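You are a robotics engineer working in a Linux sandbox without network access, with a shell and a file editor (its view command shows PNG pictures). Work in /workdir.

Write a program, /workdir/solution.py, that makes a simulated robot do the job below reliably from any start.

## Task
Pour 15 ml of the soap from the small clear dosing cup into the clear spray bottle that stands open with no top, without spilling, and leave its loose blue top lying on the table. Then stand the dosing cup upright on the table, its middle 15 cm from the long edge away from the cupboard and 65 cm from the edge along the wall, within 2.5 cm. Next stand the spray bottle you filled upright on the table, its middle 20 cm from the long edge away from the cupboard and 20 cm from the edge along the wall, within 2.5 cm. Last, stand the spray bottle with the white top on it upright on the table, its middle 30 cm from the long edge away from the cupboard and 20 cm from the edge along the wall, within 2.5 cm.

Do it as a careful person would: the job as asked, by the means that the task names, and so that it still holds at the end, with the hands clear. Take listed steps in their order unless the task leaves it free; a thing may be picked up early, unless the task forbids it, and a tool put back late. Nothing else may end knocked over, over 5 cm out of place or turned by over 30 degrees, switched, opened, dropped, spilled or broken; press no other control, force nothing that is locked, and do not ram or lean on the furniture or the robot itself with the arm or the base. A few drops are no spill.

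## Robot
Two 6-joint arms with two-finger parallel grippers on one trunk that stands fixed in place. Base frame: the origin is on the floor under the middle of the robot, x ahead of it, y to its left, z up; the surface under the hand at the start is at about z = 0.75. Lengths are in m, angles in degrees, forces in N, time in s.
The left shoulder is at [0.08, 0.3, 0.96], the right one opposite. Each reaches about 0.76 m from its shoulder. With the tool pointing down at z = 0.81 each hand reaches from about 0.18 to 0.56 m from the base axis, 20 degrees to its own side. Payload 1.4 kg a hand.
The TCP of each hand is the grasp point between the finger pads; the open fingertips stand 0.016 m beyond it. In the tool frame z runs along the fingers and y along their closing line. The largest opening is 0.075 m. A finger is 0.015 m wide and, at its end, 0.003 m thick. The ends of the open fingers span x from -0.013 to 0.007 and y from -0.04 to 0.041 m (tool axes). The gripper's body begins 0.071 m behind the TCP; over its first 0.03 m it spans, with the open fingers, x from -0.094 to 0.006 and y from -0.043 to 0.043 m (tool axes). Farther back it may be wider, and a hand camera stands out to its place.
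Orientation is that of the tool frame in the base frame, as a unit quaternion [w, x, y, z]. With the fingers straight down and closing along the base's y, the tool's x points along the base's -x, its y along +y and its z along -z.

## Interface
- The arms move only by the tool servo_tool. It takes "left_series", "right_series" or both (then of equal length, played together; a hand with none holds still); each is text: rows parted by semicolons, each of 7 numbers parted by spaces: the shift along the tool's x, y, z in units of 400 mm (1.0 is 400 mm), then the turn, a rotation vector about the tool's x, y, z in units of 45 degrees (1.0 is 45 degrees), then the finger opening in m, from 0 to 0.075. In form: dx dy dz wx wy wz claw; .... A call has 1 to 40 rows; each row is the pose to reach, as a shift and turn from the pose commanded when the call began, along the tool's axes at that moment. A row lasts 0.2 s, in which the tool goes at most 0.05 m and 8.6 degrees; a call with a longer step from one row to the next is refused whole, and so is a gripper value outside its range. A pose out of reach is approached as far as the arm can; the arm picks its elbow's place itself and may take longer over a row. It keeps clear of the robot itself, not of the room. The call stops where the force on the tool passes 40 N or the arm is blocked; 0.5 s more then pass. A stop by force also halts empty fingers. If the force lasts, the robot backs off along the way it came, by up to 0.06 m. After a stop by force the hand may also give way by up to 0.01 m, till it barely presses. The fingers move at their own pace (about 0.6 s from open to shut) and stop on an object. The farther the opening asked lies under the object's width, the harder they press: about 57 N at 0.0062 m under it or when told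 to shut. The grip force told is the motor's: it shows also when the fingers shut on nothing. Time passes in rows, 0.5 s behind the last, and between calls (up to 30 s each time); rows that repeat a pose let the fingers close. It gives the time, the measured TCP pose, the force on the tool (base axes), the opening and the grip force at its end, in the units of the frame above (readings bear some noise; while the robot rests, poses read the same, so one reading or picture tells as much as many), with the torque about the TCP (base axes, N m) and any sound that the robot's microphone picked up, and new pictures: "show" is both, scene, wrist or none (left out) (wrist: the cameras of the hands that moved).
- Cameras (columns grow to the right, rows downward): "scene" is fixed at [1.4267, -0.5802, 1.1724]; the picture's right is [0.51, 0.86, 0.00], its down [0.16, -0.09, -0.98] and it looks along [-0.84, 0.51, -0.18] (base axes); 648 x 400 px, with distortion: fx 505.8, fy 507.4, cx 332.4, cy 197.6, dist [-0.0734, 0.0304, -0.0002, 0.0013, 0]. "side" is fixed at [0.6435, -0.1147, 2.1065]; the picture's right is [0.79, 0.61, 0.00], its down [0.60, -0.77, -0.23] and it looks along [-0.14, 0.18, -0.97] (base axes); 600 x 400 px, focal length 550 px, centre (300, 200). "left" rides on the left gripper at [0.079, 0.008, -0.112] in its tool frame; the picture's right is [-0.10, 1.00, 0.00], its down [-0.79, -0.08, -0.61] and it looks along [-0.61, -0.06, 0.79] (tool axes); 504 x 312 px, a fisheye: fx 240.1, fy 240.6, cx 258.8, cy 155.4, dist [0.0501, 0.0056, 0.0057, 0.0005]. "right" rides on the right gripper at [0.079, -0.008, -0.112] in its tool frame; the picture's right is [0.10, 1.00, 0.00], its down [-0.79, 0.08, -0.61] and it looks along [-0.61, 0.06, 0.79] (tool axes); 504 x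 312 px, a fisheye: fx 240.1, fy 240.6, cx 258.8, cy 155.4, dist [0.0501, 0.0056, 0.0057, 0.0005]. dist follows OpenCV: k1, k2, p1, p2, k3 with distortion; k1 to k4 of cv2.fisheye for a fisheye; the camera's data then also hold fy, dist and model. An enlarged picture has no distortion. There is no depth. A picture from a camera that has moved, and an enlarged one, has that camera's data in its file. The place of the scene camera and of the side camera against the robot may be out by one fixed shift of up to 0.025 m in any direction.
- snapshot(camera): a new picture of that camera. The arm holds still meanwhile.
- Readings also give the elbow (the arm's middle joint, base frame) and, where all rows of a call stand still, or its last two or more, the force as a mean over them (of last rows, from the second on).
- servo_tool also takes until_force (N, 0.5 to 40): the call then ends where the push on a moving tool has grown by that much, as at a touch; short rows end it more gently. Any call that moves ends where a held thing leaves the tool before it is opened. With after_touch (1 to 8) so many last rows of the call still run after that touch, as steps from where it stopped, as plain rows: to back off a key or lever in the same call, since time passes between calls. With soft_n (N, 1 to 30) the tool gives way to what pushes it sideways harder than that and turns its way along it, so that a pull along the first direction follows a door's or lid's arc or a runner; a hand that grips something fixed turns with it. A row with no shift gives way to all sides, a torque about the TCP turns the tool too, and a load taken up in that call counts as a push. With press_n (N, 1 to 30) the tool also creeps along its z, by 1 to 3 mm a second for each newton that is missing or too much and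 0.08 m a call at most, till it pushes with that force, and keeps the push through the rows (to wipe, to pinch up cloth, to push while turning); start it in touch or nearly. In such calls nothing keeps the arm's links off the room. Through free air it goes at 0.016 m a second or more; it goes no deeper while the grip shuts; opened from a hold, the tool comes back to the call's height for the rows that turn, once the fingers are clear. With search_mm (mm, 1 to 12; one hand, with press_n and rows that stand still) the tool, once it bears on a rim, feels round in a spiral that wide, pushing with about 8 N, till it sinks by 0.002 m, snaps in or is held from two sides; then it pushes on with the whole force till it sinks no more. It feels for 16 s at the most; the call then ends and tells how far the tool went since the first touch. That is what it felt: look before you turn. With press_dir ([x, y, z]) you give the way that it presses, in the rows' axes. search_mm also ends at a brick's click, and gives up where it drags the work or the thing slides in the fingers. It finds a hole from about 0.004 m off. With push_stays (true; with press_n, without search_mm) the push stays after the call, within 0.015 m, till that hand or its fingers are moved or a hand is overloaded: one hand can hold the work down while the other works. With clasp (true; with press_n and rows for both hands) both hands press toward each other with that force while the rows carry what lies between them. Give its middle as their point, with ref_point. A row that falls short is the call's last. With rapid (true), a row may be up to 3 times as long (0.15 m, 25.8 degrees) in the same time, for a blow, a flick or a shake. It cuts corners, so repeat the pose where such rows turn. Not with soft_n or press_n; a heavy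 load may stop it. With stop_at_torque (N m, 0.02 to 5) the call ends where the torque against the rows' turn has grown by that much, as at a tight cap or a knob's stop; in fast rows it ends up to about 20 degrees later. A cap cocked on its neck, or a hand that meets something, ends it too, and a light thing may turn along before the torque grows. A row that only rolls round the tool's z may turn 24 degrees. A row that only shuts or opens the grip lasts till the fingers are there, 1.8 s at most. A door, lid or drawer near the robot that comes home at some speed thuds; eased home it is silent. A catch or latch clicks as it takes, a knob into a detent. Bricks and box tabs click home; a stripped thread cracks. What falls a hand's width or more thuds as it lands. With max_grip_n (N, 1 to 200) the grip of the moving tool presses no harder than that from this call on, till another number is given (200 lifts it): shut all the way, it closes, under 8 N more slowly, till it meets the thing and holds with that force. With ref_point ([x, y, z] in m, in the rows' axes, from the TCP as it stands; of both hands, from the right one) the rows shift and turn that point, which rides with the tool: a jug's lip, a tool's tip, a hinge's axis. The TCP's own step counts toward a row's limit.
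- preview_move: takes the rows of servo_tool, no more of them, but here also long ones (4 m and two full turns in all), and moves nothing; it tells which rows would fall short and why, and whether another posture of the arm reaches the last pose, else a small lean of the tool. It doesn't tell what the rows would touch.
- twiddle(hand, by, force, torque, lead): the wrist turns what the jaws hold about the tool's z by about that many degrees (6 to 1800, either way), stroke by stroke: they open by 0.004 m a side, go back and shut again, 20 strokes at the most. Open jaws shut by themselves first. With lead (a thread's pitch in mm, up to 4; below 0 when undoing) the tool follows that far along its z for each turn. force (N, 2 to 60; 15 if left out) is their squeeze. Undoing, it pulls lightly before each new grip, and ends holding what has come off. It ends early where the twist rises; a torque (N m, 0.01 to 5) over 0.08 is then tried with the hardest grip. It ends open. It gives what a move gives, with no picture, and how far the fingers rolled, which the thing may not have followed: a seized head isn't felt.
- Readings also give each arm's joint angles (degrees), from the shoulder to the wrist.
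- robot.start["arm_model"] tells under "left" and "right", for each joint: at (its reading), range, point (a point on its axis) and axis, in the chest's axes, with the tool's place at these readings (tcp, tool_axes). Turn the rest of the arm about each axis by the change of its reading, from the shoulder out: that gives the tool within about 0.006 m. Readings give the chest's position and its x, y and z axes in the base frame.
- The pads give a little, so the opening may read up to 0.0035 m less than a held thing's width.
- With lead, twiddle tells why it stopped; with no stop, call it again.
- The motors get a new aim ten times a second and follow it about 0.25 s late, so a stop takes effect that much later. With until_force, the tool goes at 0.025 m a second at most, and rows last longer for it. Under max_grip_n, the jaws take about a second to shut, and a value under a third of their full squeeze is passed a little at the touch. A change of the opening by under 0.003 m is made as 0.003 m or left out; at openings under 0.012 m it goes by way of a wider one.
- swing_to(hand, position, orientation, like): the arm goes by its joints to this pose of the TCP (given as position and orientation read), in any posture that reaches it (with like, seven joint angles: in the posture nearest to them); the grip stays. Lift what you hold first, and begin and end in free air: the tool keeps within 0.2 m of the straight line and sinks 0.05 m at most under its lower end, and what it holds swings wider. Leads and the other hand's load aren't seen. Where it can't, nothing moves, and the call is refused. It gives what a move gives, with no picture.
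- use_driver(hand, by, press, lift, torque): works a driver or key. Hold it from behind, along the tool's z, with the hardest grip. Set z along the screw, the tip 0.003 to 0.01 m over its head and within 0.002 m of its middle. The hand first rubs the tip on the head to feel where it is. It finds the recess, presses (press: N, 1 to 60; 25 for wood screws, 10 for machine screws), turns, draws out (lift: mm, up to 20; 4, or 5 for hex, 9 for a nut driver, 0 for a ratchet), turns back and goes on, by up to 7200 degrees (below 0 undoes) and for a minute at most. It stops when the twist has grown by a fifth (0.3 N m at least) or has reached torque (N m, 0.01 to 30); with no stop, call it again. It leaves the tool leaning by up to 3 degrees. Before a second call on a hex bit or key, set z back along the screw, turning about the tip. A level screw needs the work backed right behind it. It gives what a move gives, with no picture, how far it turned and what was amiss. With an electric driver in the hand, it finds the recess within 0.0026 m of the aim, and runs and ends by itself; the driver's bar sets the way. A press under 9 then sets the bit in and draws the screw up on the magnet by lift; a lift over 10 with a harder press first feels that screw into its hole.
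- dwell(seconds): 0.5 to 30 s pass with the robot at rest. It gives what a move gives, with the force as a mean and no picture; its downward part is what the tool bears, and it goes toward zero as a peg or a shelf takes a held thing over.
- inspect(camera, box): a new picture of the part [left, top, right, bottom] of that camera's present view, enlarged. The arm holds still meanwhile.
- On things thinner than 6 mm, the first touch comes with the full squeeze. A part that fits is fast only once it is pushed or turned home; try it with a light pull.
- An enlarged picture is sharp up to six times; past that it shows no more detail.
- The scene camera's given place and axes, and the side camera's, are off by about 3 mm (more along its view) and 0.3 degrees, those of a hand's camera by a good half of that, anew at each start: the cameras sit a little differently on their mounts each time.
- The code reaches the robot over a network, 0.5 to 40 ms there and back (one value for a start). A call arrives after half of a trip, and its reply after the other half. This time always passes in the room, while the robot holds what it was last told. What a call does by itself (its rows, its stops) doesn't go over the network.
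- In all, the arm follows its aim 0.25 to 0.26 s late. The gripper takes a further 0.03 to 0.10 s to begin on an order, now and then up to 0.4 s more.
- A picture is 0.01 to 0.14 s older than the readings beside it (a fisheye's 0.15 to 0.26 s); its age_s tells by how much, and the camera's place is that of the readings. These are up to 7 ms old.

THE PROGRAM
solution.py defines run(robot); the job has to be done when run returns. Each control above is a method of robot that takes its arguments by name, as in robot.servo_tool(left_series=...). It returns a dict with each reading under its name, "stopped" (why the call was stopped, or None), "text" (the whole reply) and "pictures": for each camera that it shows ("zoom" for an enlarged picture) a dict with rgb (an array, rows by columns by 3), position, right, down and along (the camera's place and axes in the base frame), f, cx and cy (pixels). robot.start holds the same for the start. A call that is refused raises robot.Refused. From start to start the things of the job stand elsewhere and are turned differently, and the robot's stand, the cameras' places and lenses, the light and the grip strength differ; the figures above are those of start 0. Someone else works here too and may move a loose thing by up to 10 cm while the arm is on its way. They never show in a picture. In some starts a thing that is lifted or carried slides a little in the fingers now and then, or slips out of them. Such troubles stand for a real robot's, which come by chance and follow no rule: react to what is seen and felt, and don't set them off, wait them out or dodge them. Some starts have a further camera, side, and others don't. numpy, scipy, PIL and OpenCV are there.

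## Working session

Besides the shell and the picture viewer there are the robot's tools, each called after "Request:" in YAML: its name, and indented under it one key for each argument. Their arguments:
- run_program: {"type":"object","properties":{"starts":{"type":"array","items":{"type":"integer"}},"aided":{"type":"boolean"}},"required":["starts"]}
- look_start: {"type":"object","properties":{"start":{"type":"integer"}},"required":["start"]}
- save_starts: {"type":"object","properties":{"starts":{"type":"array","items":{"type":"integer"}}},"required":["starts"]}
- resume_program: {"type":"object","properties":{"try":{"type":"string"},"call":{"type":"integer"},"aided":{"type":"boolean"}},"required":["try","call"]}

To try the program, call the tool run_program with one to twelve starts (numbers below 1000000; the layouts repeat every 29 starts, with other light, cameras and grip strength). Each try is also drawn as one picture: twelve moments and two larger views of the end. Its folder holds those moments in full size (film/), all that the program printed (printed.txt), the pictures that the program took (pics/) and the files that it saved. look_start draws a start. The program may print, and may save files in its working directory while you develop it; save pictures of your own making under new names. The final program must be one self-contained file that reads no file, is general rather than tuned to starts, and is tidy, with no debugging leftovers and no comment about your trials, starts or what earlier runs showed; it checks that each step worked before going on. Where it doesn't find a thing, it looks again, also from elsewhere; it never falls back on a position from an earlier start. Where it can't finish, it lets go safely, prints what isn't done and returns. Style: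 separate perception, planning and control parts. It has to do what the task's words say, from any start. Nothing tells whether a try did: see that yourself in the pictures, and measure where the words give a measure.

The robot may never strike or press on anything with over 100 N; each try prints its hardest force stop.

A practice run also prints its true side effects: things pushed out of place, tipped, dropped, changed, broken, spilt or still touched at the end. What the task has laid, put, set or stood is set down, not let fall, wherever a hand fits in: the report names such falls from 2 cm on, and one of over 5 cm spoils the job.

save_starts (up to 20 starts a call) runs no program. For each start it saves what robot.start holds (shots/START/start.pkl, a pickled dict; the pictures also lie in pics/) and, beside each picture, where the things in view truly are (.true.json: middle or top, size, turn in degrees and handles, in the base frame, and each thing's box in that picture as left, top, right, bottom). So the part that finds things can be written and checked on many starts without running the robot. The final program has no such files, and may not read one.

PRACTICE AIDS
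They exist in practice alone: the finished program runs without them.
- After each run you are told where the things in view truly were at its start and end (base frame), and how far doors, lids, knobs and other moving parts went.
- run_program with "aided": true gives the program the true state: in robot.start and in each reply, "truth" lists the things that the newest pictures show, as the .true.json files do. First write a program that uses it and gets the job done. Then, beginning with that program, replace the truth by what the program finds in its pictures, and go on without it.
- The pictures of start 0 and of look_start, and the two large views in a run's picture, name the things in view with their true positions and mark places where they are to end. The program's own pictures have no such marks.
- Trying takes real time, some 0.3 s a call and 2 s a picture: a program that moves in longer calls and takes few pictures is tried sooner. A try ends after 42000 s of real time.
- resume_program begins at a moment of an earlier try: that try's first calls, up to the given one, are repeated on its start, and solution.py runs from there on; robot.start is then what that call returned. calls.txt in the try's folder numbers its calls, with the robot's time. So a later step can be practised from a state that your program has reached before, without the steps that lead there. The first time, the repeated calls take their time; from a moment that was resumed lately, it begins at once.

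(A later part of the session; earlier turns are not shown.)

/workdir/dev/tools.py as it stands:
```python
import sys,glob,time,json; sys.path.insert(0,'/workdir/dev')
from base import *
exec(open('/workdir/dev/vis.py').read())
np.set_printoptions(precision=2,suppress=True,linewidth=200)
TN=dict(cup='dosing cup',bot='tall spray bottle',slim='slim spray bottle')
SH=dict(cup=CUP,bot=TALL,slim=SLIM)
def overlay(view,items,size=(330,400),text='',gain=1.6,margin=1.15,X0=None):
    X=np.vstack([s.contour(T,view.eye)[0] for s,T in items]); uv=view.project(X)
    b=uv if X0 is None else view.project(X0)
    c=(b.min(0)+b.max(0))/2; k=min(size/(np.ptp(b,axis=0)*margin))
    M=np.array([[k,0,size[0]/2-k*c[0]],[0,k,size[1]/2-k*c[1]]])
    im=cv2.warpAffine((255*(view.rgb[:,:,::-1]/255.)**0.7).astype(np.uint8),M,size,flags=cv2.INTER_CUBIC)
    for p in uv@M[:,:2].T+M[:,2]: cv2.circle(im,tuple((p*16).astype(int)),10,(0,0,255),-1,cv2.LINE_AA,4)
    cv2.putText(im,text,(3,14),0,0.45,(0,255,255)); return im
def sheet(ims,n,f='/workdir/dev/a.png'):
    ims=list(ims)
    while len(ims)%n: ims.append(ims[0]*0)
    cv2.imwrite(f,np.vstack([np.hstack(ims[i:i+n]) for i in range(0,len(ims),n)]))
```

```bash
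cd /workdir && cat src/5_control.py src/6_job.py
```

```text
# ---------------------------------------------------------------------------------------------------
# Control
# ---------------------------------------------------------------------------------------------------

CARRY_HEIGHT = 0.03
READABLE = 11.0  # less soap than this does not lie level enough in the bottle to go by


def errors(shift=0.0, turn=0.0, slide=0.0, swivel=0.0):
    """The covariance of a hand's shift and turn, and of its load's slide and swivel between the pads."""
    return np.diag(np.repeat([shift, turn, slide, swivel], [3, 3, 2, 1]) ** 2)


UNKNOWN = errors(0.015, 3 * DEG)  # how far off a hand may be before it has seen anything
PLAY = errors(0.005, 2 * DEG)  # how far it may jump by the play in its joints
SLIP = errors(slide=0.008, swivel=10 * DEG)
CREEP = errors(slide=0.002, swivel=2.5 * DEG)  # a slip too small to notice


class Arm:
    """One arm, moved and read in the room frame."""

    def __init__(self, robot, side):
        self.robot, self.side = robot, side
        self.model = ArmModel(robot.start, side)
        self.note(robot.start)
        self.command, self.opening = self.reading, MAX_OPENING
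        self.friction, self.sag = np.array([0.2, 0.65, 0.35, 0.35, 0.42, 0.27]) * DEG, np.zeros(6)
        self.shift, self.twist, self.doubt = np.eye(4), np.eye(4), UNKNOWN
        self.load = self.hold = self.seen_hold = None  # the load's pose in the tool frame: reckoned, and last seen
        self.camera = Camera(robot, side, self)
        self.parked = carried(lookout(self.model), hand_spheres(MAX_OPENING))

    def note(self, reply):
        R = Rotation.from_quat(np.roll(reply[f'{self.side}_orientation'], -1)).as_matrix()
        self.reading, self.width = pose(reply[f'{self.side}_position'], R), reply[f'{self.side}_gripper_width']

    @property
    def pose(self):
        return self.shift @ self.reading @ self.twist

    @property
    def load_pose(self):
        return self.pose @ self.hold

    @property
    def holding(self):
        return self.load is not None and self.opening == 0 and self.width > 0.01

    @property
    def spheres(self):
        links = self.model.spheres(np.nan_to_num(self.model.joints(self.reading)))
        return np.vstack([carried(self.shift, links), carried(self.pose, hand_spheres(self.width))])

    def joints(self, T):
        return self.model.joints(inv(self.shift) @ T @ inv(self.twist))

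    def learn(self, shape, expected, found, hand=0, hold=0):
        """Correct the hand's pose and its hold by a fit, as a Kalman filter does.

        hand and hold give the signs with which their errors show in the fit. Tells whether it was believable.
        """
        tcp, (x, jaws, z), wrist = self.pose[:3, 3], self.pose[:3, :3].T, apply(self.pose, WRIST)
        middle, surprise = apply(expected, shape.middle), discrepancy(shape, expected, found)
        H = np.eye(6, 9)
        H[:3, 3:] = np.transpose([*np.cross(np.eye(3), middle - wrist), x, z, np.cross(jaws, middle - tcp)])
        H[3:, 8] = jaws
        H *= np.repeat([hand, hold], [6, 3])
        for doubt in [self.doubt] + [self.doubt + PLAY + CREEP] * int(found.score > 0.75):
            weights = inv(H @ doubt @ H.T + found.doubt)
            if surprise @ weights @ surprise < 30:
                gain = doubt @ H.T @ weights
                step = gain @ surprise
                seen = pose(step[:3]) @ turn_about(wrist, step[3:6]) @ self.pose
                self.twist = turn_about(WRIST, rotvec(self.reading[:3, :3].T @ seen[:3, :3]))
                self.shift = pose(apply(seen, WRIST) - apply(self.reading, WRIST))
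                if self.load:
                    self.hold = pose([step[6], 0, step[7]], rot([0, step[8], 0])) @ self.hold
                self.doubt = doubt - gain @ H @ doubt
                return True
        return False

    def play(self, commands, **options):
        commands = through([self.command, *commands], 0.045, 8 * DEG)
        for first in range(0, len(commands), 40):
            part = commands[first:first + 40]
            steps = inv(self.command) @ part
            rows = np.hstack([steps[:, :3, 3] / 0.4, rotvec(steps[:, :3, :3]) / (45 * DEG)])
            series = '; '.join(' '.join(f'{v:.6f}' for v in (*row, self.opening)) for row in rows)
            reply = self.robot.servo_tool(**{f'{self.side}_series': series}, **options)
            self.note(reply)
            self.command = self.reading if reply['stopped'] else part[-1]
            if reply['stopped']:
                raise Trouble(f"the {self.side} arm was stopped: {reply['stopped']}")

    def follow(self, way, free=True):
        """Go through the poses, leading each joint by what its friction holds it back.

        A move through free air also serves to learn that lead better.
        """
        goals, change = self.joints(way), inv(self.pose) @ way[-1]
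        if not np.isfinite(goals).all():
            raise Trouble(f'the {self.side} arm does not reach that far')
        length, turn = norm(change[:3, 3]), norm(rotvec(change[:3, :3]))
        self.doubt = self.doubt + errors(0.0002 + 0.02 * length + 0.002 * turn, 0.001 + 0.1 * length + 0.04 * turn)
        mark, sense, aims = self.model.joints(self.reading), np.zeros(6), []
        for q in goals:
            moving = np.abs(q - mark) > 0.1 * DEG
            sense, mark = np.where(moving, np.sign(q - mark), sense), np.where(moving, q, mark)
            aims.append(q + self.sag + sense * self.friction)
        self.play(self.model.tool(np.array(aims)))
        miss = np.nan_to_num(goals[-1] - self.model.joints(self.reading))
        if free and np.abs(miss).max() > 2 * DEG:
            self.command = self.model.tool(aims[-1] - miss)
        elif free:
            lesson = 0.07 * np.clip(miss, -0.6 * DEG, 0.6 * DEG)
            self.sag, self.friction = self.sag + lesson * np.abs(sense), self.friction + lesson * sense

    def move(self, *waypoints, step=0.025, within=0.01):
        """Go through the waypoints, and make sure of the last."""
        goal = waypoints[-1]
        for attempt in range(4):
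            self.follow(through([self.pose, *waypoints], step, 6 * DEG, eased=True))
            miss, waypoints = norm(goal[:3, 3] - self.pose[:3, 3]), [goal]
            if miss < within:
                return
            if attempt and miss > within + 0.007:
                raise Trouble(f'the {self.side} arm is held back')

    def grip(self, opening, **options):
        self.opening = opening
        self.play([self.command] * 4, **options)

    def wait(self, seconds):
        self.note(self.robot.dwell(seconds=seconds))


class Handler:
    """Takes up, carries and stands things, guided by the cameras."""

    def __init__(self, robot):
        self.arms = [Arm(robot, side) for side in ('right', 'left')]
        self.room = Room(robot, self.arms)

    @property
    def planner(self):
        return Planner(self.room, self.room.poses)

    def other(self, arm):
        return self.arms[1 - self.arms.index(arm)]

    def track(self, arm, cameras, reach):
        """Correct the load's pose by what the cameras show of it. Tells whether any shows it."""
        seen = False
        for camera in cameras:
            found = self.room.measure(camera, arm.load, reach)
            if found:
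                found = found._replace(doubt=found.doubt + scatter(camera.error, 1.5 * DEG))
                seen |= arm.learn(arm.load, arm.load_pose, found, hand=1, hold=1)
        return seen

    def view_load(self, arm):
        view = arm.holding and arm.camera.look(arm.load.hull(arm.load_pose, 0.025), self.room.blinds(arm.load))
        if not view:
            raise Trouble(f'the {arm.load.name} is not in the {arm.side} hand')
        return view

    def has_slipped(self, arm):
        """See whether the load has slid in the fingers, and take note of how it sits now."""
        shape, before = arm.load, arm.pose @ arm.seen_hold
        found = fit_held(self.view_load(arm), shape, before, arm.pose)
        slide = discrepancy(shape, before, found)
        if found.score > 0.45 and slide @ inv(found.doubt) @ slide < 16:
            return False
        arm.doubt = arm.doubt + SLIP
        if found.score > SEEN:
            arm.seen_hold = inv(arm.pose) @ found.pose
            now, doubt = align(before, found.pose) @ arm.load_pose, found.doubt + scatter(0.002, 3 * DEG)
            arm.learn(shape, arm.load_pose, found._replace(pose=now, doubt=doubt), hold=1)
        return True

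    def take(self, shape, arm, hand):
        room = self.room
        over, near, _ = approach(hand)
        grasp = inv(room.poses[shape]) @ np.array([near, hand])
        arm.opening = MAX_OPENING
        arm.move(over)
        if max(room.update(arm).values(), default=0) > 0.01:
            raise Trouble('a thing has been moved')
        room.orient(self.other(arm), room.poses)
        near, hand = room.poses[shape] @ grasp
        for reach, waypoints, within in ((0.055, [near], 0.006), (0.02, [near, hand], 0.004), (0.012, [hand], 0.002)):
            if not room.sight(arm, shape, reach):
                raise Trouble(f'the {shape.name} is not where it was')
            arm.opening = opening_for(shape)
            arm.move(*waypoints, step=0.015, within=within)
        self.close_on(arm, shape)
        arm.move(pose(UP * CARRY_HEIGHT) @ arm.pose, step=0.008, within=0.007)
        self.has_slipped(arm)
        self.track(arm, room.onlookers(arm), 0.012)

    def close_on(self, arm, shape):
        facing = pose(0 * UP, rot(UP * heading_of(arm.pose[:3, 2])))
        arm.load, arm.hold = shape, inv(arm.pose) @ self.room.poses.pop(shape) @ facing
        arm.seen_hold, arm.doubt = arm.hold, np.pad(arm.doubt[:6, :6], (0, 3)) + CREEP
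        arm.grip(0, max_grip_n=shape.grip_force)
        found = refine(self.view_load(arm), shape, arm.load_pose, 0.0025, DEG)
        if found.score > SEEN:
            arm.hold = arm.seen_hold = inv(arm.pose) @ align(arm.load_pose, found.pose) @ arm.load_pose

    def travel(self, arm, hand):
        arm.move(*chosen(self.planner.route(arm, hand), f'carry the {arm.load.name}'))

    def put(self, arm, place):
        shape = arm.load
        self.has_slipped(arm)
        hand = chosen(self.planner.put(arm, shape, place, for_standing(shape, arm.hold)), f'stand the {shape.name}')
        self.travel(arm, pose(UP * CARRY_HEIGHT) @ hand)
        arm.doubt = arm.doubt + CREEP
        for look in range(4):
            if not self.has_slipped(arm) and look:
                break
            self.track(arm, self.room.onlookers(arm), 0.03)
            upright = align(arm.pose @ for_standing(shape, arm.hold), pose(place + UP * 0.007))
            arm.move(upright @ arm.pose, step=0.008, within=0.003)
        self.touch_down(arm)
        arm.grip(opening_for(shape))
        self.room.poses[shape], arm.load = pose(place), None
        self.park(arm)

    def touch_down(self, arm):
        """Lower the load in small steps till it is seen to sink no more, but keep the hand off the table."""
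        height, lowest = self.room.height_of(arm), max(0.002 - clearance(arm.load, arm.hold), -0.007)
        for _ in range(4):
            step = min(height - lowest, 0.005)
            if step < 0.0015:
                return
            arm.follow(between(arm.pose, pose(UP * -step) @ arm.pose, 0.002, DEG), free=False)
            before, height = height, self.room.height_of(arm)
            if before - height < 0.4 * step and height < 0.006:
                return

    def park(self, arm):
        arm.move(*retreat(arm))

    def let_go(self, arm):
        """Stand what the arm holds at a free place nearby, and take the hand away."""
        if arm.holding:
            below, planner = np.r_[arm.load_pose[:2, 3], TABLE_Z], self.planner
            hold = for_standing(arm.load, arm.hold)
            plans = [Plan(planner.put(arm, arm.load, spot, hold).cost + norm(spot - below), spot)
                     for spot in [below, *planner.spots(below)]]
            self.put(arm, chosen(cheapest(plans), f'stand the {arm.load.name}'))
        else:
            arm.grip(arm.opening or MAX_OPENING)
            arm.load, arm.doubt = None, UNKNOWN
            self.park(arm)

    def survey(self):
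        """Clear the hands and find everything, with the hands' cameras if the fixed ones do not."""
        room = self.room
        for arm in self.arms:
            self.let_go(arm)
        room.survey()
        for turn, arm in itertools.product((0, 35), self.arms):
            if room.missing() or room.table is None:
                arm.move(lookout(arm.model, turn))
                room.search(arm)
                self.park(arm)
        if room.missing() or room.table is None:
            raise Trouble(f"the {room.missing()[0].name if room.missing() else 'table'} is not found standing")
        room.update()


class Doser:
    """Pours from the cup in an arm's hand, while the other cameras watch the lip and the level in the bottle."""

    def __init__(self, handler, arm):
        self.handler, self.room, self.arm = handler, handler.room, arm
        self.gauges = {}  # cameras that are centred on the bottle's mouth, with the bottle's pose as each shows it
        self.room.update(arm)
        mouth = UP * OPEN_BOTTLE.height
        self.room.sight(handler.other(arm), OPEN_BOTTLE, 0.03)
        for camera in self.room.onlookers(arm):
            found = self.room.measure(camera, OPEN_BOTTLE, 0.006)
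            if found:
                gauge = camera.centred(apply(found.pose, mouth), apply(self.room.poses[OPEN_BOTTLE], mouth))
                self.gauges[gauge] = gauge.pose @ inv(camera.pose) @ found.pose

    def arrived(self):
        """The amount in the bottle, which has to stand where it stood."""
        amounts = []
        for gauge, bottle in self.gauges.items():
            found = not gauge.is_above(bottle) and self.room.measure(gauge, OPEN_BOTTLE, 0.006)
            if found and norm(np.cross(unit(bottle[:3, 3] - found.view.eye), (found.pose - bottle)[:3, 3])) < 0.004:
                amounts.append(soap_amount(found._replace(pose=bottle), OPEN_BOTTLE))
        if not amounts:
            raise Trouble('the open spray bottle is not where it was')
        return np.mean(amounts)

    def watch(self, pour, reach):
        """Correct the cup's pose against the bottle, and tell the amount in the bottle."""
        arm, handler = self.arm, self.handler
        slipped = handler.has_slipped(arm)
        tracked = handler.track(arm, self.gauges, reach)
        if not (self.room.sight(arm, OPEN_BOTTLE, reach) or tracked):
            raise Trouble('the cup is not seen over the bottle')
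        way = pour.sweep((55 * DEG, 80 * DEG), (GAP, GAP)) @ inv(arm.hold)
        if slipped and handler.planner.crowding(arm, way, hand_spheres(arm.width), 0.02) == np.inf:
            raise Trouble('the cup has slid too far to pour')
        return self.arrived()

    def tip(self, cups, turn):
        self.arm.follow(through([self.arm.pose, *cups @ inv(self.arm.hold)], 0.008, turn))

    def pour(self, first, last):
        """Pour till the bottle holds the dose, given the cup's brimming tilts before and after.

        Where the level in the bottle does not tell, the tilt sets the end. Gives the tilt reached.
        """
        arm = self.arm
        pour = chosen(self.handler.planner.pour(arm, arm.hold, first, last), 'pour')
        back = pose(-0.02 * direction(pour.heading))  # from there the hand's camera sees the mouth
        self.handler.travel(arm, back @ pour.cup(0, 0.03) @ inv(arm.hold))
        self.handler.has_slipped(arm)
        tilt = first - 14 * DEG
        try:
            self.tip(back @ pour.sweep((0, tilt), (0.03, 0.03)), 3 * DEG)
            self.watch(pour, 0.035)
            tilt = first - 4 * DEG
            arm.move(back @ pour.cup(tilt, 0.02) @ inv(arm.hold), step=0.008)
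            self.watch(pour, 0.012)
            tilt = first + DEG
            arm.move(pour.cup(tilt, GAP) @ inv(arm.hold), step=0.008, within=0.002)
            while True:
                arrived = self.watch(pour, 0.01)
                lacking, limit = DOSE - TRAIL - arrived, last + CLING + (8 if arrived > READABLE else 3) * DEG
                if lacking < 0 or tilt >= limit:
                    return tilt
                tilt = min(tilt + np.clip(0.7 * lacking, 1, 4.5) * DEG, limit)
                self.tip(pour.cup(tilt, GAP)[None], 0.5 * DEG)
                arm.wait(1)
        finally:
            if arm.holding:
                self.withdraw(pour, tilt)

    def withdraw(self, pour, tilt):
        """Let the last drop fall into the mouth, then lift the cup and bring it upright."""
        lip, less = apply(self.arm.load_pose, pour.lip), tilt - 15 * DEG
        cups = pour.sweep((tilt, less), (GAP, GAP + 0.003))
        self.tip(pose(lip - apply(cups[0], pour.lip)) @ cups[1:], 2 * DEG)
        self.arm.wait(2)
        self.tip(pour.sweep((less, 0), (0.03, 0.03)), 4 * DEG)


# ---------------------------------------------------------------------------------------------------
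# The job
# ---------------------------------------------------------------------------------------------------

class Job:
    """The task's steps. Each looks at how things stand first, so that it can be taken up again."""

    def __init__(self, robot):
        self.robot, self.handler = robot, Handler(robot)
        self.room, self.surveyed, self.placed = self.handler.room, False, []
        self.fill, self.steepest = 0.0, 0.0  # what the cup held at first, and how far it has been tilted

    def look(self):
        unseen = self.room.poses.keys() - self.room.update().keys()
        if unseen:
            raise Trouble(f'the {unseen.pop().name} is not where it was')

    def prepare(self, step, purpose):
        """Plan a step, after standing a thing elsewhere if the step would be awkward as things are."""
        plan = step(self.handler.planner)
        if plan.cost > EASY:
            loose = [shape for shape in (OPEN_BOTTLE, CUP, CAPPED_BOTTLE) if shape not in self.placed]
            cost, choice = self.handler.planner.rearrangement(loose, step)
            if cost + EASY / 2 < plan.cost:
                self.carry(*choice, *self.handler.planner.carry(*choice).choice)
                plan = step(self.handler.planner)
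        return chosen(plan, purpose)

    def carry(self, shape, place, arm, hand):
        self.handler.take(shape, arm, hand)
        self.handler.put(arm, place)
        self.look()

    def dose(self):
        """Pour till the bottle's level or the cup's shows the dose; the cup is stood at its goal to read them."""
        for _ in range(3):
            left, arrived = self.room.amount_in(CUP), self.room.amount_in(OPEN_BOTTLE)
            self.fill = max(self.fill, left)
            if max(arrived, self.fill - left - 0.8) > DOSE - TRAIL:
                return
            if left < 1:
                raise Trouble('no soap is seen in the cup')
            first = brimming_tilt(left)
            last = brimming_tilt(self.fill - DOSE) + np.clip(self.steepest - CLING - first, 0, 6 * DEG)
            arm, hand = self.prepare(lambda planner: planner.dosing(first, last), 'pour')
            self.handler.take(CUP, arm, hand)
            self.steepest = Doser(self.handler, arm).pour(first, last)
            self.handler.put(arm, self.room.place(*GOALS[CUP]))
            self.look()
        raise Trouble('the bottle holds too little')

    def stand(self, shape):
        goal = self.room.place(*GOALS[shape])
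        for tolerance in (0.014, 0.014, 0.018):
            if norm(self.room.poses[shape][:3, 3] - goal) < tolerance:
                self.placed.append(shape)
                return
            self.carry(shape, goal, *self.prepare(lambda planner: planner.carry(shape, goal), f'move the {shape.name}'))
        raise Trouble(f'the {shape.name} keeps missing its place')

    def attempt(self, step, *args):
        """Take a step, starting over with a new survey after trouble. Tells whether it got done."""
        for _ in range(6):
            try:
                if not self.surveyed:
                    self.handler.survey()
                    self.surveyed = True
                step(*args)
                return True
            except (Trouble, self.robot.Refused) as trouble:
                print(f'Starting over: {trouble}.')
                self.surveyed = False
        return False

    def give_up(self):
        for arm in self.handler.arms:
            try:
                self.handler.let_go(arm)
            except (Trouble, self.robot.Refused) as trouble:
                print(f'The {arm.side} hand is not clear: {trouble}.')


def run(robot):
    job = Job(robot)
    steps = [(f'pouring {DOSE:.0f} ml into the open spray bottle', job.dose)]
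    steps += [(f'standing the {shape.name} at its place', job.stand, shape) for shape in SHAPES]
    steps += steps[1:]  # things may have been moved meanwhile
    for number, (_, *step) in enumerate(steps):
        if not job.attempt(*step):
            job.give_up()
            print('Not done:', '; '.join(what for what, *_ in steps[number:max(number + 1, 4)]))
            return
    print('Done.')
```

```bash
cd /workdir && cat dev/build.sh dev/trace.py dev/lib.py dev/sum.py dev/show.py; ls runs | tail -15
```

```text
#!/bin/bash
# build.sh [final|noside]
cd /workdir; cat src/*.py > solution.py
[ "$1" = final ] && exit
echo "_NO_SIDE = $([ "$1" = noside ] && echo True || echo False)" >> solution.py; cat dev/trace.py >> solution.py
python3 -c "import solution" && rm -rf __pycache__


# ======== development trace (not part of the final file) ========
import pickle as _pk, time as _tm, traceback as _tb
np.set_printoptions(precision=1, suppress=True, linewidth=200)
_TN = {CUP: 'dosing cup', OPEN_BOTTLE: 'tall spray bottle', CAPPED_BOTTLE: 'slim spray bottle'}
_SN = {CUP: 'cup', OPEN_BOTTLE: 'bot', CAPPED_BOTTLE: 'slim'}
_S = dict(n=0, t=0, truth={}, cam='', fits=[], views=[], calls=[]); _LOG = []
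def _p(*a): _LOG.append('%6.1f ' % _S['t'] + ' '.join(str(x) for x in a))
class _Robot:
    def __init__(s, r):
        s.r, s.start, s.Refused = r, dict(r.start), r.Refused
        if _NO_SIDE: s.start['pictures'] = {k: v for k, v in r.start['pictures'].items() if k != 'side'}
        _S['truth'].update({t['name']: t for t in r.start.get('truth', [])})
    def __getattr__(s, name):
        def call(**kw):
            r = getattr(s.r, name)(**kw)
            _S['t'] = r.get('time', _S['t']); _S['truth'].update({t['name']: t for t in r.get('truth') or []})
            if name == 'inspect': _S['n'] += 1; _S['cam'] = kw['camera']
            else: _S['calls'].append((name, kw, {k: v for k, v in r.items() if k != 'pictures'}))
            if r['stopped']: _p('STOPPED', r['stopped'])
            for k in r:
                if 'sound' in k or 'heard' in k: _p('SOUND', r[k])
            return r
        return call
def _wrap(owner, name, after=None, before=None):
    f = owner[name] if isinstance(owner, dict) else getattr(owner, name, None)
    if f is None: return
    def g(*a, **k):
        if before: before(*a, **k)
        r = f(*a, **k)
        if after: after(r, *a, **k)
        return r
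    owner.__setitem__(name, g) if isinstance(owner, dict) else setattr(owner, name, g)
def _view(v, cam, *a): v.n, v.cam = _S['n'], cam.name; _S['views'].append((v.n, v.cam, v.eye.copy(), v.axes.copy()))
def _fit(F, view, shape, expected, reach=0, lean=0, *a):
    if not hasattr(view, 'n'): return
    held = isinstance(reach, np.ndarray)
    if held: reach, lean = 0.02, DEG
    d = apply(F.pose, shape.middle) - apply(expected, shape.middle)
    _S['fits'].append((view.n, view.cam, _SN[shape], expected, reach, lean, F.pose, F.score, view.eye.copy(), view.axes.copy(), view.blinds, dict(_S['truth'])))
    _p('   #%d %-5s %-4s %.2f vis %.2f' % (view.n, 'HELD' if held else view.cam, _SN[shape], F.score, len(view.contour(shape, F.pose)[0]) / len(shape.contour(F.pose, view.eye)[0])), d * 1e3, rotvec(align(expected, F.pose)[:3, :3]) / DEG, 'tilt %.1f' % (tilt_of(F.pose) / DEG))
def _true(shape, T):
    t = _S['truth'].get(_TN[shape])
    if not t: return ''
    return 'vs truth %s tilt %.1f/%s' % ((apply(T, UP * t['size'][2] / 2) - t['centre']) * 1e3, tilt_of(T) / DEG, t['tilt'])
def _pre(arm, *a, **k): _S['before'] = arm.pose
def _corr(ok, arm, *a, **k):
    _p('  learn', ok, (arm.pose[:3, 3] - _S['before'][:3, 3]) * 1e3, 'shift', np.round(arm.shift[:3, 3] * 1e3), 'twist', rotvec(arm.twist[:3, :3]) / DEG,
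       *((_true(arm.load, arm.load_pose), 'hold', apply(inv(arm.hold), 0 * UP) * 1e3, '%.1f' % (np.arcsin(-arm.hold[2, 2]) / DEG)) if arm.load else ()))
def _follow(_, arm, way, free=True):
    r = _S['calls'][-1][2]
    _p('  move', arm.side, len(way), 'to', np.round(way[-1][:3, 3] * 1e3), 'miss', (arm.pose[:3, 3] - way[-1][:3, 3]) * 1e3, 'q', np.round(arm.joints(arm.pose) / DEG), 'F', np.round(r[arm.side + '_force']), 'w %.1f' % (arm.width * 1e3))
_wrap(Camera, 'enlarge', _view); _wrap(globals(), 'fit', _fit); _wrap(globals(), 'fit_held', _fit); _wrap(Handler, 'has_slipped', lambda r, *a: r and _p('SLIPPED')); _wrap(Arm, 'learn', _corr, _pre); _wrap(Arm, 'follow', _follow)
_wrap(globals(), 'soap_amount', lambda r, F, sh, *a: _p('      soap', _SN[sh], F.view.cam, '%.2f ml' % r))
_wrap(globals(), 'find_table', lambda T, v: _p('table', None if T is None else (T[:3, 3] * 1e3, round(heading_of(T[:3, 0]) / DEG, 2))))
def _chosen(p, why):
    _p(' plan', why, '%.2f' % p.cost)
    if isinstance(p.choice, Pour): _G['pour'] = p.choice
_G = {}
_wrap(globals(), 'chosen', before=_chosen)
_wrap(Room, 'height_of', lambda h, room, arm: _p('  height %.1f' % (h * 1e3), _S['truth'].get(_TN[arm.load], {}).get('foot_top_z'), _S['truth'].get(_TN[arm.load], {}).get('tilt')))
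_wrap(Room, 'update', lambda m, room, *a: _p('update', *['%s %s %s' % (_SN[s], T[:2, 3] * 1e3, _true(s, T)) for s, T in room.poses.items()], 'clutter', len(room.clutter)))
def _watch(ml, d, *a):
    pour, C = _G['pour'], d.arm.load_pose; R = rot(-UP * pour.heading); rel = apply(C, pour.lip) - apply(pour.bottle, UP * OPEN_BOTTLE.height); extra = ()
    if _S['truth']:
        c, b = (_S['truth'][_TN[s]] for s in (CUP, OPEN_BOTTLE))
        extra = ('true', R @ (rel + np.subtract(c['centre'], b['centre']) - apply(C, CUP.middle) + apply(pour.bottle, OPEN_BOTTLE.middle)), c['tilt'])
    _p(' WATCH lip', R @ rel * 1e3, 'tilt %.1f ml %.2f' % (tilt_of(C) / DEG, ml), *[x * 1e3 if isinstance(x, np.ndarray) else x for x in extra])
_wrap(Doser, 'watch', _watch)
for _n in ('take', 'put', 'park', 'survey', 'let_go'):
    _wrap(Handler, _n, before=lambda *a, _n=_n, **k: _p(_n.upper(), *[_SN[x] for x in a if isinstance(x, Shape)]))
_wrap(Trouble, '__init__', before=lambda s, *a: _p('TROUBLE', *a))
_run = run
def run(robot):
    t0, c0 = _tm.time(), _tm.process_time()
    try: _run(_Robot(robot))
    except Exception: _p(_tb.format_exc()); print(_tb.format_exc()[-600:])
    open('trace.txt', 'w').write('\n'.join(_LOG) + '\n'); _pk.dump(_S, open('trace.pkl', 'wb'))
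    print('pictures', _S['n'], 'real %.0f cpu %.0f' % (_tm.time() - t0, _tm.process_time() - c0), [l for l in _LOG if 'SLIPPED' in l or 'SOUND' in l])
import sys,glob,time,json,pickle
for _f in sorted(glob.glob('/workdir/src/*.py')): exec(compile(open(_f).read(),_f,'exec'))
np.set_printoptions(precision=2,suppress=True,linewidth=200)
TN={CUP:'dosing cup',OPEN_BOTTLE:'tall spray bottle',CAPPED_BOTTLE:'slim spray bottle'}
_s=open('/workdir/dev/tools.py').read(); exec(_s[_s.index('def overlay'):])
def shot(i):
    s=pickle.load(open(f'/workdir/shots/{i}/start.pkl','rb')); T={}
    for f in glob.glob(f'/workdir/shots/{i}/pics/*.true.json'):
        for t in json.load(open(f))['things']: T[t['name']]=t
    return s,T
def plain_view(p):
    p=dict(p)
    if 'dist' in p:
        K=np.array([[p['f'],0,p['cx']],[0,p['fy'],p['cy']],[0,0,1]]); K2=K.copy(); K2[1,1]=p['f']
        m=cv2.initUndistortRectifyMap(K,p['dist'],None,K2,p['rgb'].shape[1::-1],cv2.CV_32FC1); p['rgb']=cv2.remap(p['rgb'],*m,cv2.INTER_CUBIC)
    return View(p,camera_pose(p))
SN={'cup':CUP,'bot':OPEN_BOTTLE,'slim':CAPPED_BOTTLE}
class Run:
    def __init__(s,d):
        s.d=sorted(glob.glob(f'/workdir/runs/{d}'))[-1]; s.S=pickle.load(open(s.d+'/trace.pkl','rb'))
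        s.files=sorted(glob.glob(s.d+'/pics/*_zoom.png'),key=lambda f:int(f.split('/')[-1].split('_')[0]))
    def view(s,n):
        f=s.files[n-1]; p=json.load(open(f[:-3]+'json')); p['rgb']=cv2.imread(f)[:,:,::-1]
        _,cam,eye,axes=s.S['views'][n-1]; v=View(p,pose(eye,axes)); v.cam=cam; v.n=n; return v
    def fits(s,n): return [f for f in s.S['fits'] if f[0]==n]
    def show(s,n,size=(400,440),**k):
        F=s.fits(n); return overlay(s.view(n),[(SN[f[2]],f[6]) for f in F],size,'#%d '%n+' '.join('%s %.2f'%(f[2],f[7]) for f in F),**k)
def crop(v,X,size=(400,330),txt=''):
    b=v.project(X); c=(b.min(0)+b.max(0))/2; k=min(size/np.ptp(b,axis=0))
    M=np.array([[k,0,size[0]/2-k*c[0]],[0,k,size[1]/2-k*c[1]]])
    a=cv2.warpAffine((255*(v.rgb[:,:,::-1]/255.)**0.65).astype(np.uint8),M,size,flags=cv2.INTER_CUBIC); cv2.putText(a,txt,(3,14),0,.45,(0,255,255)); return a
def ball(c,r): return c+r*np.vstack([np.eye(3),-np.eye(3)])
def reading(r,side): return pose(r[side+'_position'],Rotation.from_quat(np.roll(r[side+'_orientation'],-1)).as_matrix())
"""sum.py RUNPREFIX : pour summary per try"""
import sys,glob,re,numpy as np
for d in sorted(glob.glob('/workdir/runs/%s*'%sys.argv[1])):
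    L=open(d+'/trace.txt').read().split('\n'); out=[]; soap=[]; lip=[]; te=[]
    def flush():
        global soap
        if soap: out.append('['+' '.join(soap)+']'); soap=[]
    W=[]
    for l in L:
        m=re.search(r'soap (\w+) (\w+) ([\d.]+)',l)
        if m: soap.append(('' if soap and last==m[1] else m[1][0]+':')+'%.1f'%float(m[3])); last=m[1]
        if 'WATCH' in l:
            v=[float(x) for x in re.findall(r'-?\d+\.?\d*',l)]
            W.append('%.0f%s=%s'%(v[4],'/%.0f'%v[9] if len(v)>9 else '',','.join(soap)[2:])); soap=[]
            if v[1]>0 and len(v)>9 and v[9]>57: lip.append(v[6:9])
        if 'TAKE' in l or 'PUT' in l or 'TROUBLE' in l:
            out+=W[-4:]; W=[]; flush()
            if 'TROUBLE' in l: out.append('!')
    flush(); lip=np.array(lip)
    print(d.split('start')[1],' '.join(out),*(('lip',lip.min(0),lip.max(0)) if len(lip) else ()))
from lib import *
r=Run(sys.argv[1]); ims=[r.show(int(n)) for n in sys.argv[2:]]; sheet(ims,min(4,len(ims)))
016_start20
017_start20
018_start20
019_start20
020_start20
021_start0
021_start1
021_start14
021_start2
021_start20
021_start21
021_start247
021_start3
021_start5
021_start9
```

```bash
cd /workdir && grep -n "TROUBLE\|SLIPPED\|TAKE\|PUT" runs/021_start5/trace.txt | head -40; n=$(grep -n TROUBLE runs/021_start5/trace.txt | head -1 | cut -d: -f1); sed -n "$((n-32)),$((n+2))p" runs/021_start5/trace.txt | cut -c1-190
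```

```text
37:  10.9 TAKE bot
66:  67.8 PUT
93:  87.7 TAKE cup
134: 116.8 SLIPPED
228: 166.2 PUT
269: 186.2 TAKE bot
280: 197.3 TROUBLE the open spray bottle is not where it was
301: 210.7 TAKE bot
314: 229.3 TROUBLE the open spray bottle is not where it was
335: 241.5 TAKE bot
348: 261.4 TROUBLE the open spray bottle is not where it was
369: 273.1 TAKE bot
380: 291.8 TROUBLE the open spray bottle is not where it was
401: 304.4 TAKE bot
412: 323.7 TROUBLE the open spray bottle is not where it was
433: 336.5 TAKE bot
444: 355.4 TROUBLE the open spray bottle is not where it was
 178.8   move right 2 to [ 444. -211.  773.] miss [2.5 0.1 2. ] q [ 26.  27. 138. -28. 123.  32.] F [-1. -0.  3.] w 45.5
 178.8    #137 scene cup  0.95 vis 0.58 [-0.5  0.4  0.3] [-0.5  0.2 -0. ] tilt 0.4
 178.8   height -4.3 [0.75, 0.799] 1
 180.5 PARK
 186.2   move right 26 to [ 314. -246.  960.] miss [-0.  -0.2  0.4] q [  9. -43. 147.  23.  72. -14.] F [ 1.  2. -0.] w 74.5
 186.2    #138 scene slim 0.84 vis 1.00 [-0.4  0.7 -0.4] [-0.1  0.1  0. ] tilt 0.1
 186.2    #139 scene bot  0.79 vis 1.00 [ 3.6 -3.8  2.8] [-0.1  0.   0. ] tilt 0.1
 186.2    #140 scene cup  0.99 vis 1.00 [ 4.8 -0.3 -1.8] [-0.1 -0.   0. ] tilt 0.1
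 186.2 update slim [560.5 103.4] vs truth [ 10.5 -16.6   0. ] tilt 0.0/0 bot [556.4 -15.8] vs truth [ 10.4 -16.8   0. ] tilt 0.0/0 cup [ 451.1 -214.8] vs truth [ 10.1 -16.8   0. ] tilt 0.0/0
 186.2    #143 scene cup  1.00 vis 1.00 [-1.4  1.  -1.2] [-0.1 -0.   0. ] tilt 0.1
 186.2    #144 left  cup  0.57 vis 1.00 [-41.4  23.1  38.2] [ 1.6 -3.1  0. ] tilt 3.5
 186.2   learn False [0. 0. 0.] shift [-58.  62.  24.] twist [-0.3 -0.4  0.9]
 186.2       soap cup scene 4.68 ml
 186.2    #145 scene bot  0.78 vis 1.00 [ 3.4 -3.5  2.9] [-0.  0.  0.] tilt 0.1
 186.2    #146 right bot  0.68 vis 1.00 [ -2.2 -18.7 -12.8] [-2.4  0.6  0. ] tilt 2.4
 186.2   learn True [1.6 7.7 2.2] shift [ 17. -17.  -4.] twist [-0.8  1.5  1.3]
 186.2    #147 right bot  0.72 vis 1.00 [ 1.5  1.2 -1. ] [-1.5  1.2  0. ] tilt 1.9
 186.2    #148 left  bot  0.54 vis 1.00 [-21.1  29.   38. ] [ 3.3 -4.6  0. ] tilt 5.7
 186.2       soap bot scene 16.04 ml
 186.2       soap bot right 17.10 ml
 186.2  plan move the open spray bottle 0.02
 186.2 TAKE bot
 197.3   move left 24 to [474.  21. 920.] miss [-1.1  0.6 -0. ] q [37. 52. 52. 42. 97. 12.] F [-5.  5. -1.] w 75.0
 197.3    #149 scene slim 0.87 vis 1.00 [-0.   0.3 -0.2] [-0.1  0.1  0. ] tilt 0.1
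 197.3    #150 scene bot  0.81 vis 1.00 [ 2.6 -2.6  2.3] [-0.1  0.1  0. ] tilt 0.1
 197.3    #151 scene cup  1.00 vis 1.00 [-2.3  1.5 -1.7] [-0.1 -0.   0. ] tilt 0.1
 197.3 update slim [560.6 103.3] vs truth [ 10.6 -16.7   0. ] tilt 0.0/0 bot [556.5 -15.8] vs truth [ 10.5 -16.8   0. ] tilt 0.0/0 cup [ 451.1 -214.7] vs truth [ 10.1 -16.7   0. ] tilt 0.0/0
 197.3    #154 right bot  0.68 vis 1.00 [-0.3 -0.  -0.1] [-1.1  1.1  0. ] tilt 1.5
 197.3   learn True [-0.4 -0.  -1. ] shift [ 16. -18.  -6.] twist [-0.8  1.4  1.4]
 197.3    #155 right slim 0.74 vis 1.00 [ 1.3  1.5 -0.7] [-0.6  0.4  0. ] tilt 0.7
 197.3   learn True [-0.1 -0.2  0. ] shift [ 16. -18.  -6.] twist [-0.8  1.4  1.5]
 197.3    #156 left  bot  0.37 vis 0.89 [-15.7  64.7 -17.4] [-2.9 -0.2  0. ] tilt 2.9
 197.3 TROUBLE the open spray bottle is not where it was
 197.3 SURVEY
 197.3 LET_GO
```

```bash
cd /workdir && python3 dev/sum.py 021
```

```text
0 [c:21.2 21.5 20.9 b:0.0 0.0 0.0] 72/72=8.9,6.3 76/76=9.0,6.3 80/80=9.0,6.3 81/81=8.9,6.3 [c:0.0 1.9 1.6 b:9.8 8.8 5.4] lip [ 3.5 -1.   8. ] [ 5.7  1.8 12. ]
1 [c:21.2 21.2 8.3 b:0.0 0.0 0.0] 73/72=8.0,6.9 76/76=11.5,10.1 78/79=11.4,10.1 80/81=15.2,13.9 [c:2.3 2.4 b:16.6 17.1 15.6] lip [ 3.9 -0.4  8. ] [ 6.1  1.1 13.6]
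14 [c:21.2 21.5 44.4 b:0.0 0.0 0.0] 68/67=4.3 72/71=8.7 76/74=0.0 80/79=15.0 [c:5.0 5.4 b:15.5 17.1 15.2] lip [ 5.2 -3.2 10.1] [ 6.6 -1.8 14.6]
2 [c:21.2 21.5 20.7 b:0.0 0.0 0.0] 68/68=5.9,3.3 72/73=10.0,6.7 76/77=13.9,12.1 77/78=14.5,12.9 [c:5.7 5.7 b:15.0 16.0 14.8] lip [ 3.2 -1.   8.2] [ 5.6  1.1 12.3]
20 [c:21.4 21.4 21.2 b:0.0 0.0 0.0] 72/72=9.1,8.3 75/76=13.1,12.8 76/77=13.2,12.8 78/79=13.9,13.3 [c:5.3 4.8 1.2 b:15.2 15.2 15.1] ! ! lip [ 4.  -2.4  7.8] [ 6.   1.1 12.7]
21 [c:21.1 21.5 21.8 b:0.0 0.0 31.6] ! [c:21.2 21.4 21.9 b:0.0 0.0 0.0] ! [c:21.1 21.5 21.8 b:0.0 0.0 0.0] 68/68=3.3,4.0 72/72=7.7,7.8 76/76=9.8,10.6 78/78=15.5,13.7 [c:4.9 5.7 b:15.1 16.2 15.8] lip [ 4.6 -0.7  9.1] [ 6.6  2.2 14.6]
247 [c:21.4 21.5 0.0 b:0.0 0.0 0.0] 72/72=6.6 77/76=11.7 78/77=12.8 79/79=13.6 [c:5.2 b:16.0 15.6 16.9] lip [ 5.3 -1.9  8.2] [ 7.   0.8 14.3]
3 [c:20.9 21.2 b:0.0 0.0 0.0] 68/67=3.4,3.8 72/72=8.3,8.3 76/76=10.0,10.2 78/78=14.3,14.4 [c:2.7 b:15.8 16.0 18.3] lip [4.8 0.3 9. ] [ 8.6  1.7 12.5]
5 [c:21.2 21.5 42.1 b:0.0 0.0] 67/69=5.3 72/74=8.9 76/77=9.5 78/79=14.5 [c:4.7 b:16.0 17.1] ! ! ! ! ! ! lip [ 2.6 -3.   9.2] [ 6.2  0.8 17.7]
9 [c:21.4 21.5 47.9 b:0.0 0.0] 68/68=4.6,0.0 72/72=8.8,10.0 75/75=13.1,13.5 76/76=13.3,13.8 [c:6.7 b:14.3 14.3 15.2] lip [ 4.6 -3.6  8.5] [ 6.5  0.1 14. ]
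```

```bash
cd /workdir && sed -n 1,64p runs/021_start5/trace.txt | cut -c1-170
```

```text
   0.0 SURVEY
   0.0 LET_GO
   1.4 PARK
   5.5   move right 18 to [ 314. -246.  960.] miss [ 1.1 -0.6  1.2] q [  1. -36. 145.  25.  68. -19.] F [2. 1. 2.] w 75.0
   5.5 LET_GO
   6.8 PARK
  10.9   move left 18 to [314. 246. 960.] miss [-0.5  0.6  2.9] q [  1. -37. 145.  26.  68. -19.] F [ 2. -0.  3.] w 75.0
  10.9    #7 scene cup  1.00 vis 1.00 [ 1.  -0.8  0.4] [-0.  0. -0.] tilt 0.1
  10.9    #8 scene bot  0.83 vis 1.00 [-3.6  4.3 -3.2] [0. 0. 0.] tilt 0.1
  10.9    #9 scene slim 0.82 vis 1.00 [ 1.2 -1.1  0.5] [-0.1  0.1  0. ] tilt 0.1
  10.9    #19 side  cup  1.00 vis 1.00 [ 2.5 -0.8 -5.3] [ 0. -0. -0.] tilt 0.1
  10.9    #20 side  bot  0.92 vis 1.00 [ 1.3 -0.1 -3.2] [ 0.  -0.1 -0. ] tilt 0.1
  10.9    #21 side  slim 0.91 vis 1.00 [ 0.3  0.1 -1.1] [ 0. -0. -0.] tilt 0.1
  10.9 table (array([294., 437., 750.]), np.float64(0.0))
  10.9    #22 scene cup  1.00 vis 1.00 [-2.4  2.3 -2.3] [-0.  0.  0.] tilt 0.1
  10.9    #23 scene bot  0.84 vis 1.00 [ 0.1 -0.2  0.2] [0. 0. 0.] tilt 0.0
  10.9    #24 scene slim 0.84 vis 0.76 [-0.5  0.8 -0.5] [-0.1  0.1  0. ] tilt 0.1
  10.9 update cup [ 614.4 -133.2] vs truth [ 11.4 -16.2   0. ] tilt 0.0/0 bot [578.3  41.3] vs truth [ 10.3 -15.7   0. ] tilt 0.0/0 slim [560.6 103.4] vs truth [ 10.6 -16
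  10.9    #27 scene cup  1.00 vis 1.00 [-2.2  2.1 -2.2] [-0.1  0.   0. ] tilt 0.1
  10.9    #28 right cup  0.97 vis 1.00 [-3.6 15.8 13.8] [-1.5 -1.7  0. ] tilt 2.2
  10.9   learn True [ 2.4 -5.4 -7. ] shift [ 4. -4. -6.] twist [1.  0.9 3.1]
  10.9    #29 right cup  0.99 vis 1.00 [ 0.3 -0.1  0.5] [-0.3 -0.4  0. ] tilt 0.5
  10.9    #30 left  cup  0.82 vis 1.00 [ 75.9 -83.6 -32.8] [-1.3 -1.1  0. ] tilt 1.8
  10.9   learn True [-36.4  40.4  25.8] shift [-34.  38.  28.] twist [-0.2  1.1  0.4]
  10.9    #31 left  cup  0.77 vis 1.00 [ 44.2 -47.7 -24.7] [ 1.9 -1.3  0. ] tilt 2.3
  10.9       soap cup scene 21.22 ml
  10.9       soap cup right 21.49 ml
  10.9       soap cup left 42.15 ml
  10.9    #32 scene bot  0.83 vis 1.00 [ 0.4 -0.4  0.2] [0. 0. 0.] tilt 0.0
  10.9    #33 right bot  0.66 vis 1.00 [7.1 0.7 1.1] [ 0.1 -1.4  0. ] tilt 1.4
  10.9   learn True [  3.7 -10.7   4.6] shift [ 11. -16.   0.] twist [-0.5  1.6  1.6]
  10.9    #34 right bot  0.80 vis 1.00 [-0.2 -0.2  0.1] [ 0.4 -0.7  0. ] tilt 0.8
  10.9    #35 left  bot  0.57 vis 0.74 [-27.9  36.   31.2] [-1.5 -1.2  0. ] tilt 1.9
  10.9   learn False [0. 0. 0.] shift [-34.  38.  28.] twist [-0.2  1.1  0.4]
  10.9       soap bot scene 0.00 ml
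  10.9       soap bot right 0.00 ml
  10.9 TAKE bot
  48.0   move right 21 to [551. -44. 920.] miss [-0.8 -1.1 -0.6] q [ 25.  50.  49.  53.  65. -42.] F [-10.  -4.  -2.] w 75.0
  48.0    #36 scene cup  1.00 vis 1.00 [-2.3  2.2 -2.3] [-0.1  0.   0. ] tilt 0.1
  48.0    #37 scene bot  0.85 vis 1.00 [ 0.8 -1.1  0.7] [0.  0.1 0. ] tilt 0.1
  48.0    #38 scene slim 0.85 vis 0.76 [-0.6  0.9 -0.6] [-0.   0.1  0. ] tilt 0.1
  48.0 update cup [ 614.4 -133.2] vs truth [ 11.4 -16.2   0. ] tilt 0.0/0 bot [578.4  41.1] vs truth [ 10.4 -15.9   0. ] tilt 0.0/0 slim [560.6 103.4] vs truth [ 10.6 -16
  48.0    #41 left  slim 0.68 vis 1.00 [-44.7  50.5  38.8] [-0.6  0.7  0. ] tilt 0.9
  48.0   learn False [0. 0. 0.] shift [-34.  38.  28.] twist [-0.2  1.1  0.4]
  48.0    #42 left  bot  0.60 vis 0.75 [-32.4  39.8  34. ] [-1.4 -1.2  0. ] tilt 1.8
  48.0   learn False [0. 0. 0.] shift [-34.  38.  28.] twist [-0.2  1.1  0.4]
  48.0    #43 left  cup  0.83 vis 1.00 [ 45.2 -49.7 -25.3] [1.  0.7 0. ] tilt 1.2
  48.0   learn True [-16.6  17.2  -6.6] shift [-54.  58.  19.] twist [-0.  -0.4  0. ]
  48.0    #44 right bot  0.88 vis 1.00 [-1.5  0.5  3.6] [ 0.7 -0.8  0. ] tilt 1.0
  48.0   learn True [ 1.5 -0.1 -2.1] shift [ 13. -15.  -1.] twist [-0.5  2.2  2.4]
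  56.2   move right 9 to [563.  -6. 850.] miss [ 0.3 -0.9 -0.3] q [ 25.  49.  74.  15.  55. -35.] F [2. 1. 1.] w 66.0
  56.2    #45 right bot  0.78 vis 1.00 [0.6 3.8 1. ] [0.2 0.  0. ] tilt 0.2
  56.2   learn True [-0.3 -2.9 -0.9] shift [ 13. -17.  -2.] twist [-0.5  2.5  2.3]
  58.9   move right 8 to [578.  41. 808.] miss [ 0.6 -1.5  0.7] q [ 29.  62.  61.  14.  57. -32.] F [-8. -4.  1.] w 66.0
  58.9    #46 right bot  0.79 vis 1.00 [-2.4  2.8 -0. ] [ 1.9 -0.8  0. ] tilt 2.1
  58.9   learn True [ 2.5 -2.5 -0.1] shift [ 20. -19.  -1.] twist [-2.1  3.2  1. ]
  60.1   move right 1 to [578.  41. 808.] miss [-1.3 -1.7 -7.5] q [ 30.  61.  64.  10.  59. -29.] F [ 7.  4. -2.] w 66.0
  60.9   move right 1 to [578.  41. 808.] miss [-1.5 -0.5 -5.9] q [ 30.  61.  64.  10.  59. -29.] F [ 6.  3. -1.] w 66.0
  61.6   move right 1 to [578.  41. 808.] miss [-1.3 -0.5 -4.3] q [ 30.  61.  64.  10.  59. -29.] F [ 5.  2. -2.] w 66.0
  62.3   move right 1 to [578.  41. 808.] miss [ 0.1  0.3 -1.8] q [ 30.  61.  64.  10.  59. -29.] F [-1. -1. -3.] w 66.0
  67.8   move right 6 to [579.  42. 839.] miss [-0.7 -1.6 -3.4] q [ 30.  58.  62.  14.  59. -29.] F [-0. -0. -2.] w 39.0
  67.8    #48 HELD  bot  0.78 vis 0.88 [ 0.4  0.1 -0.1] [ 0.2  0.1 -0. ] tilt 0.8
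  67.8    #49 scene bot  0.76 vis 0.55 [-7.8  7.3 -8. ] [ 1.4  1.  -0. ] tilt 2.2
  67.8   learn True [-0.2 -0.6 -0.3] shift [ 20. -20.  -1.] twist [-2.2  3.1  1.1] vs truth [ 11.1 -16.9   0.8] tilt 0.9/0 hold [ 0.4  0.8 58. ] 40.6
```

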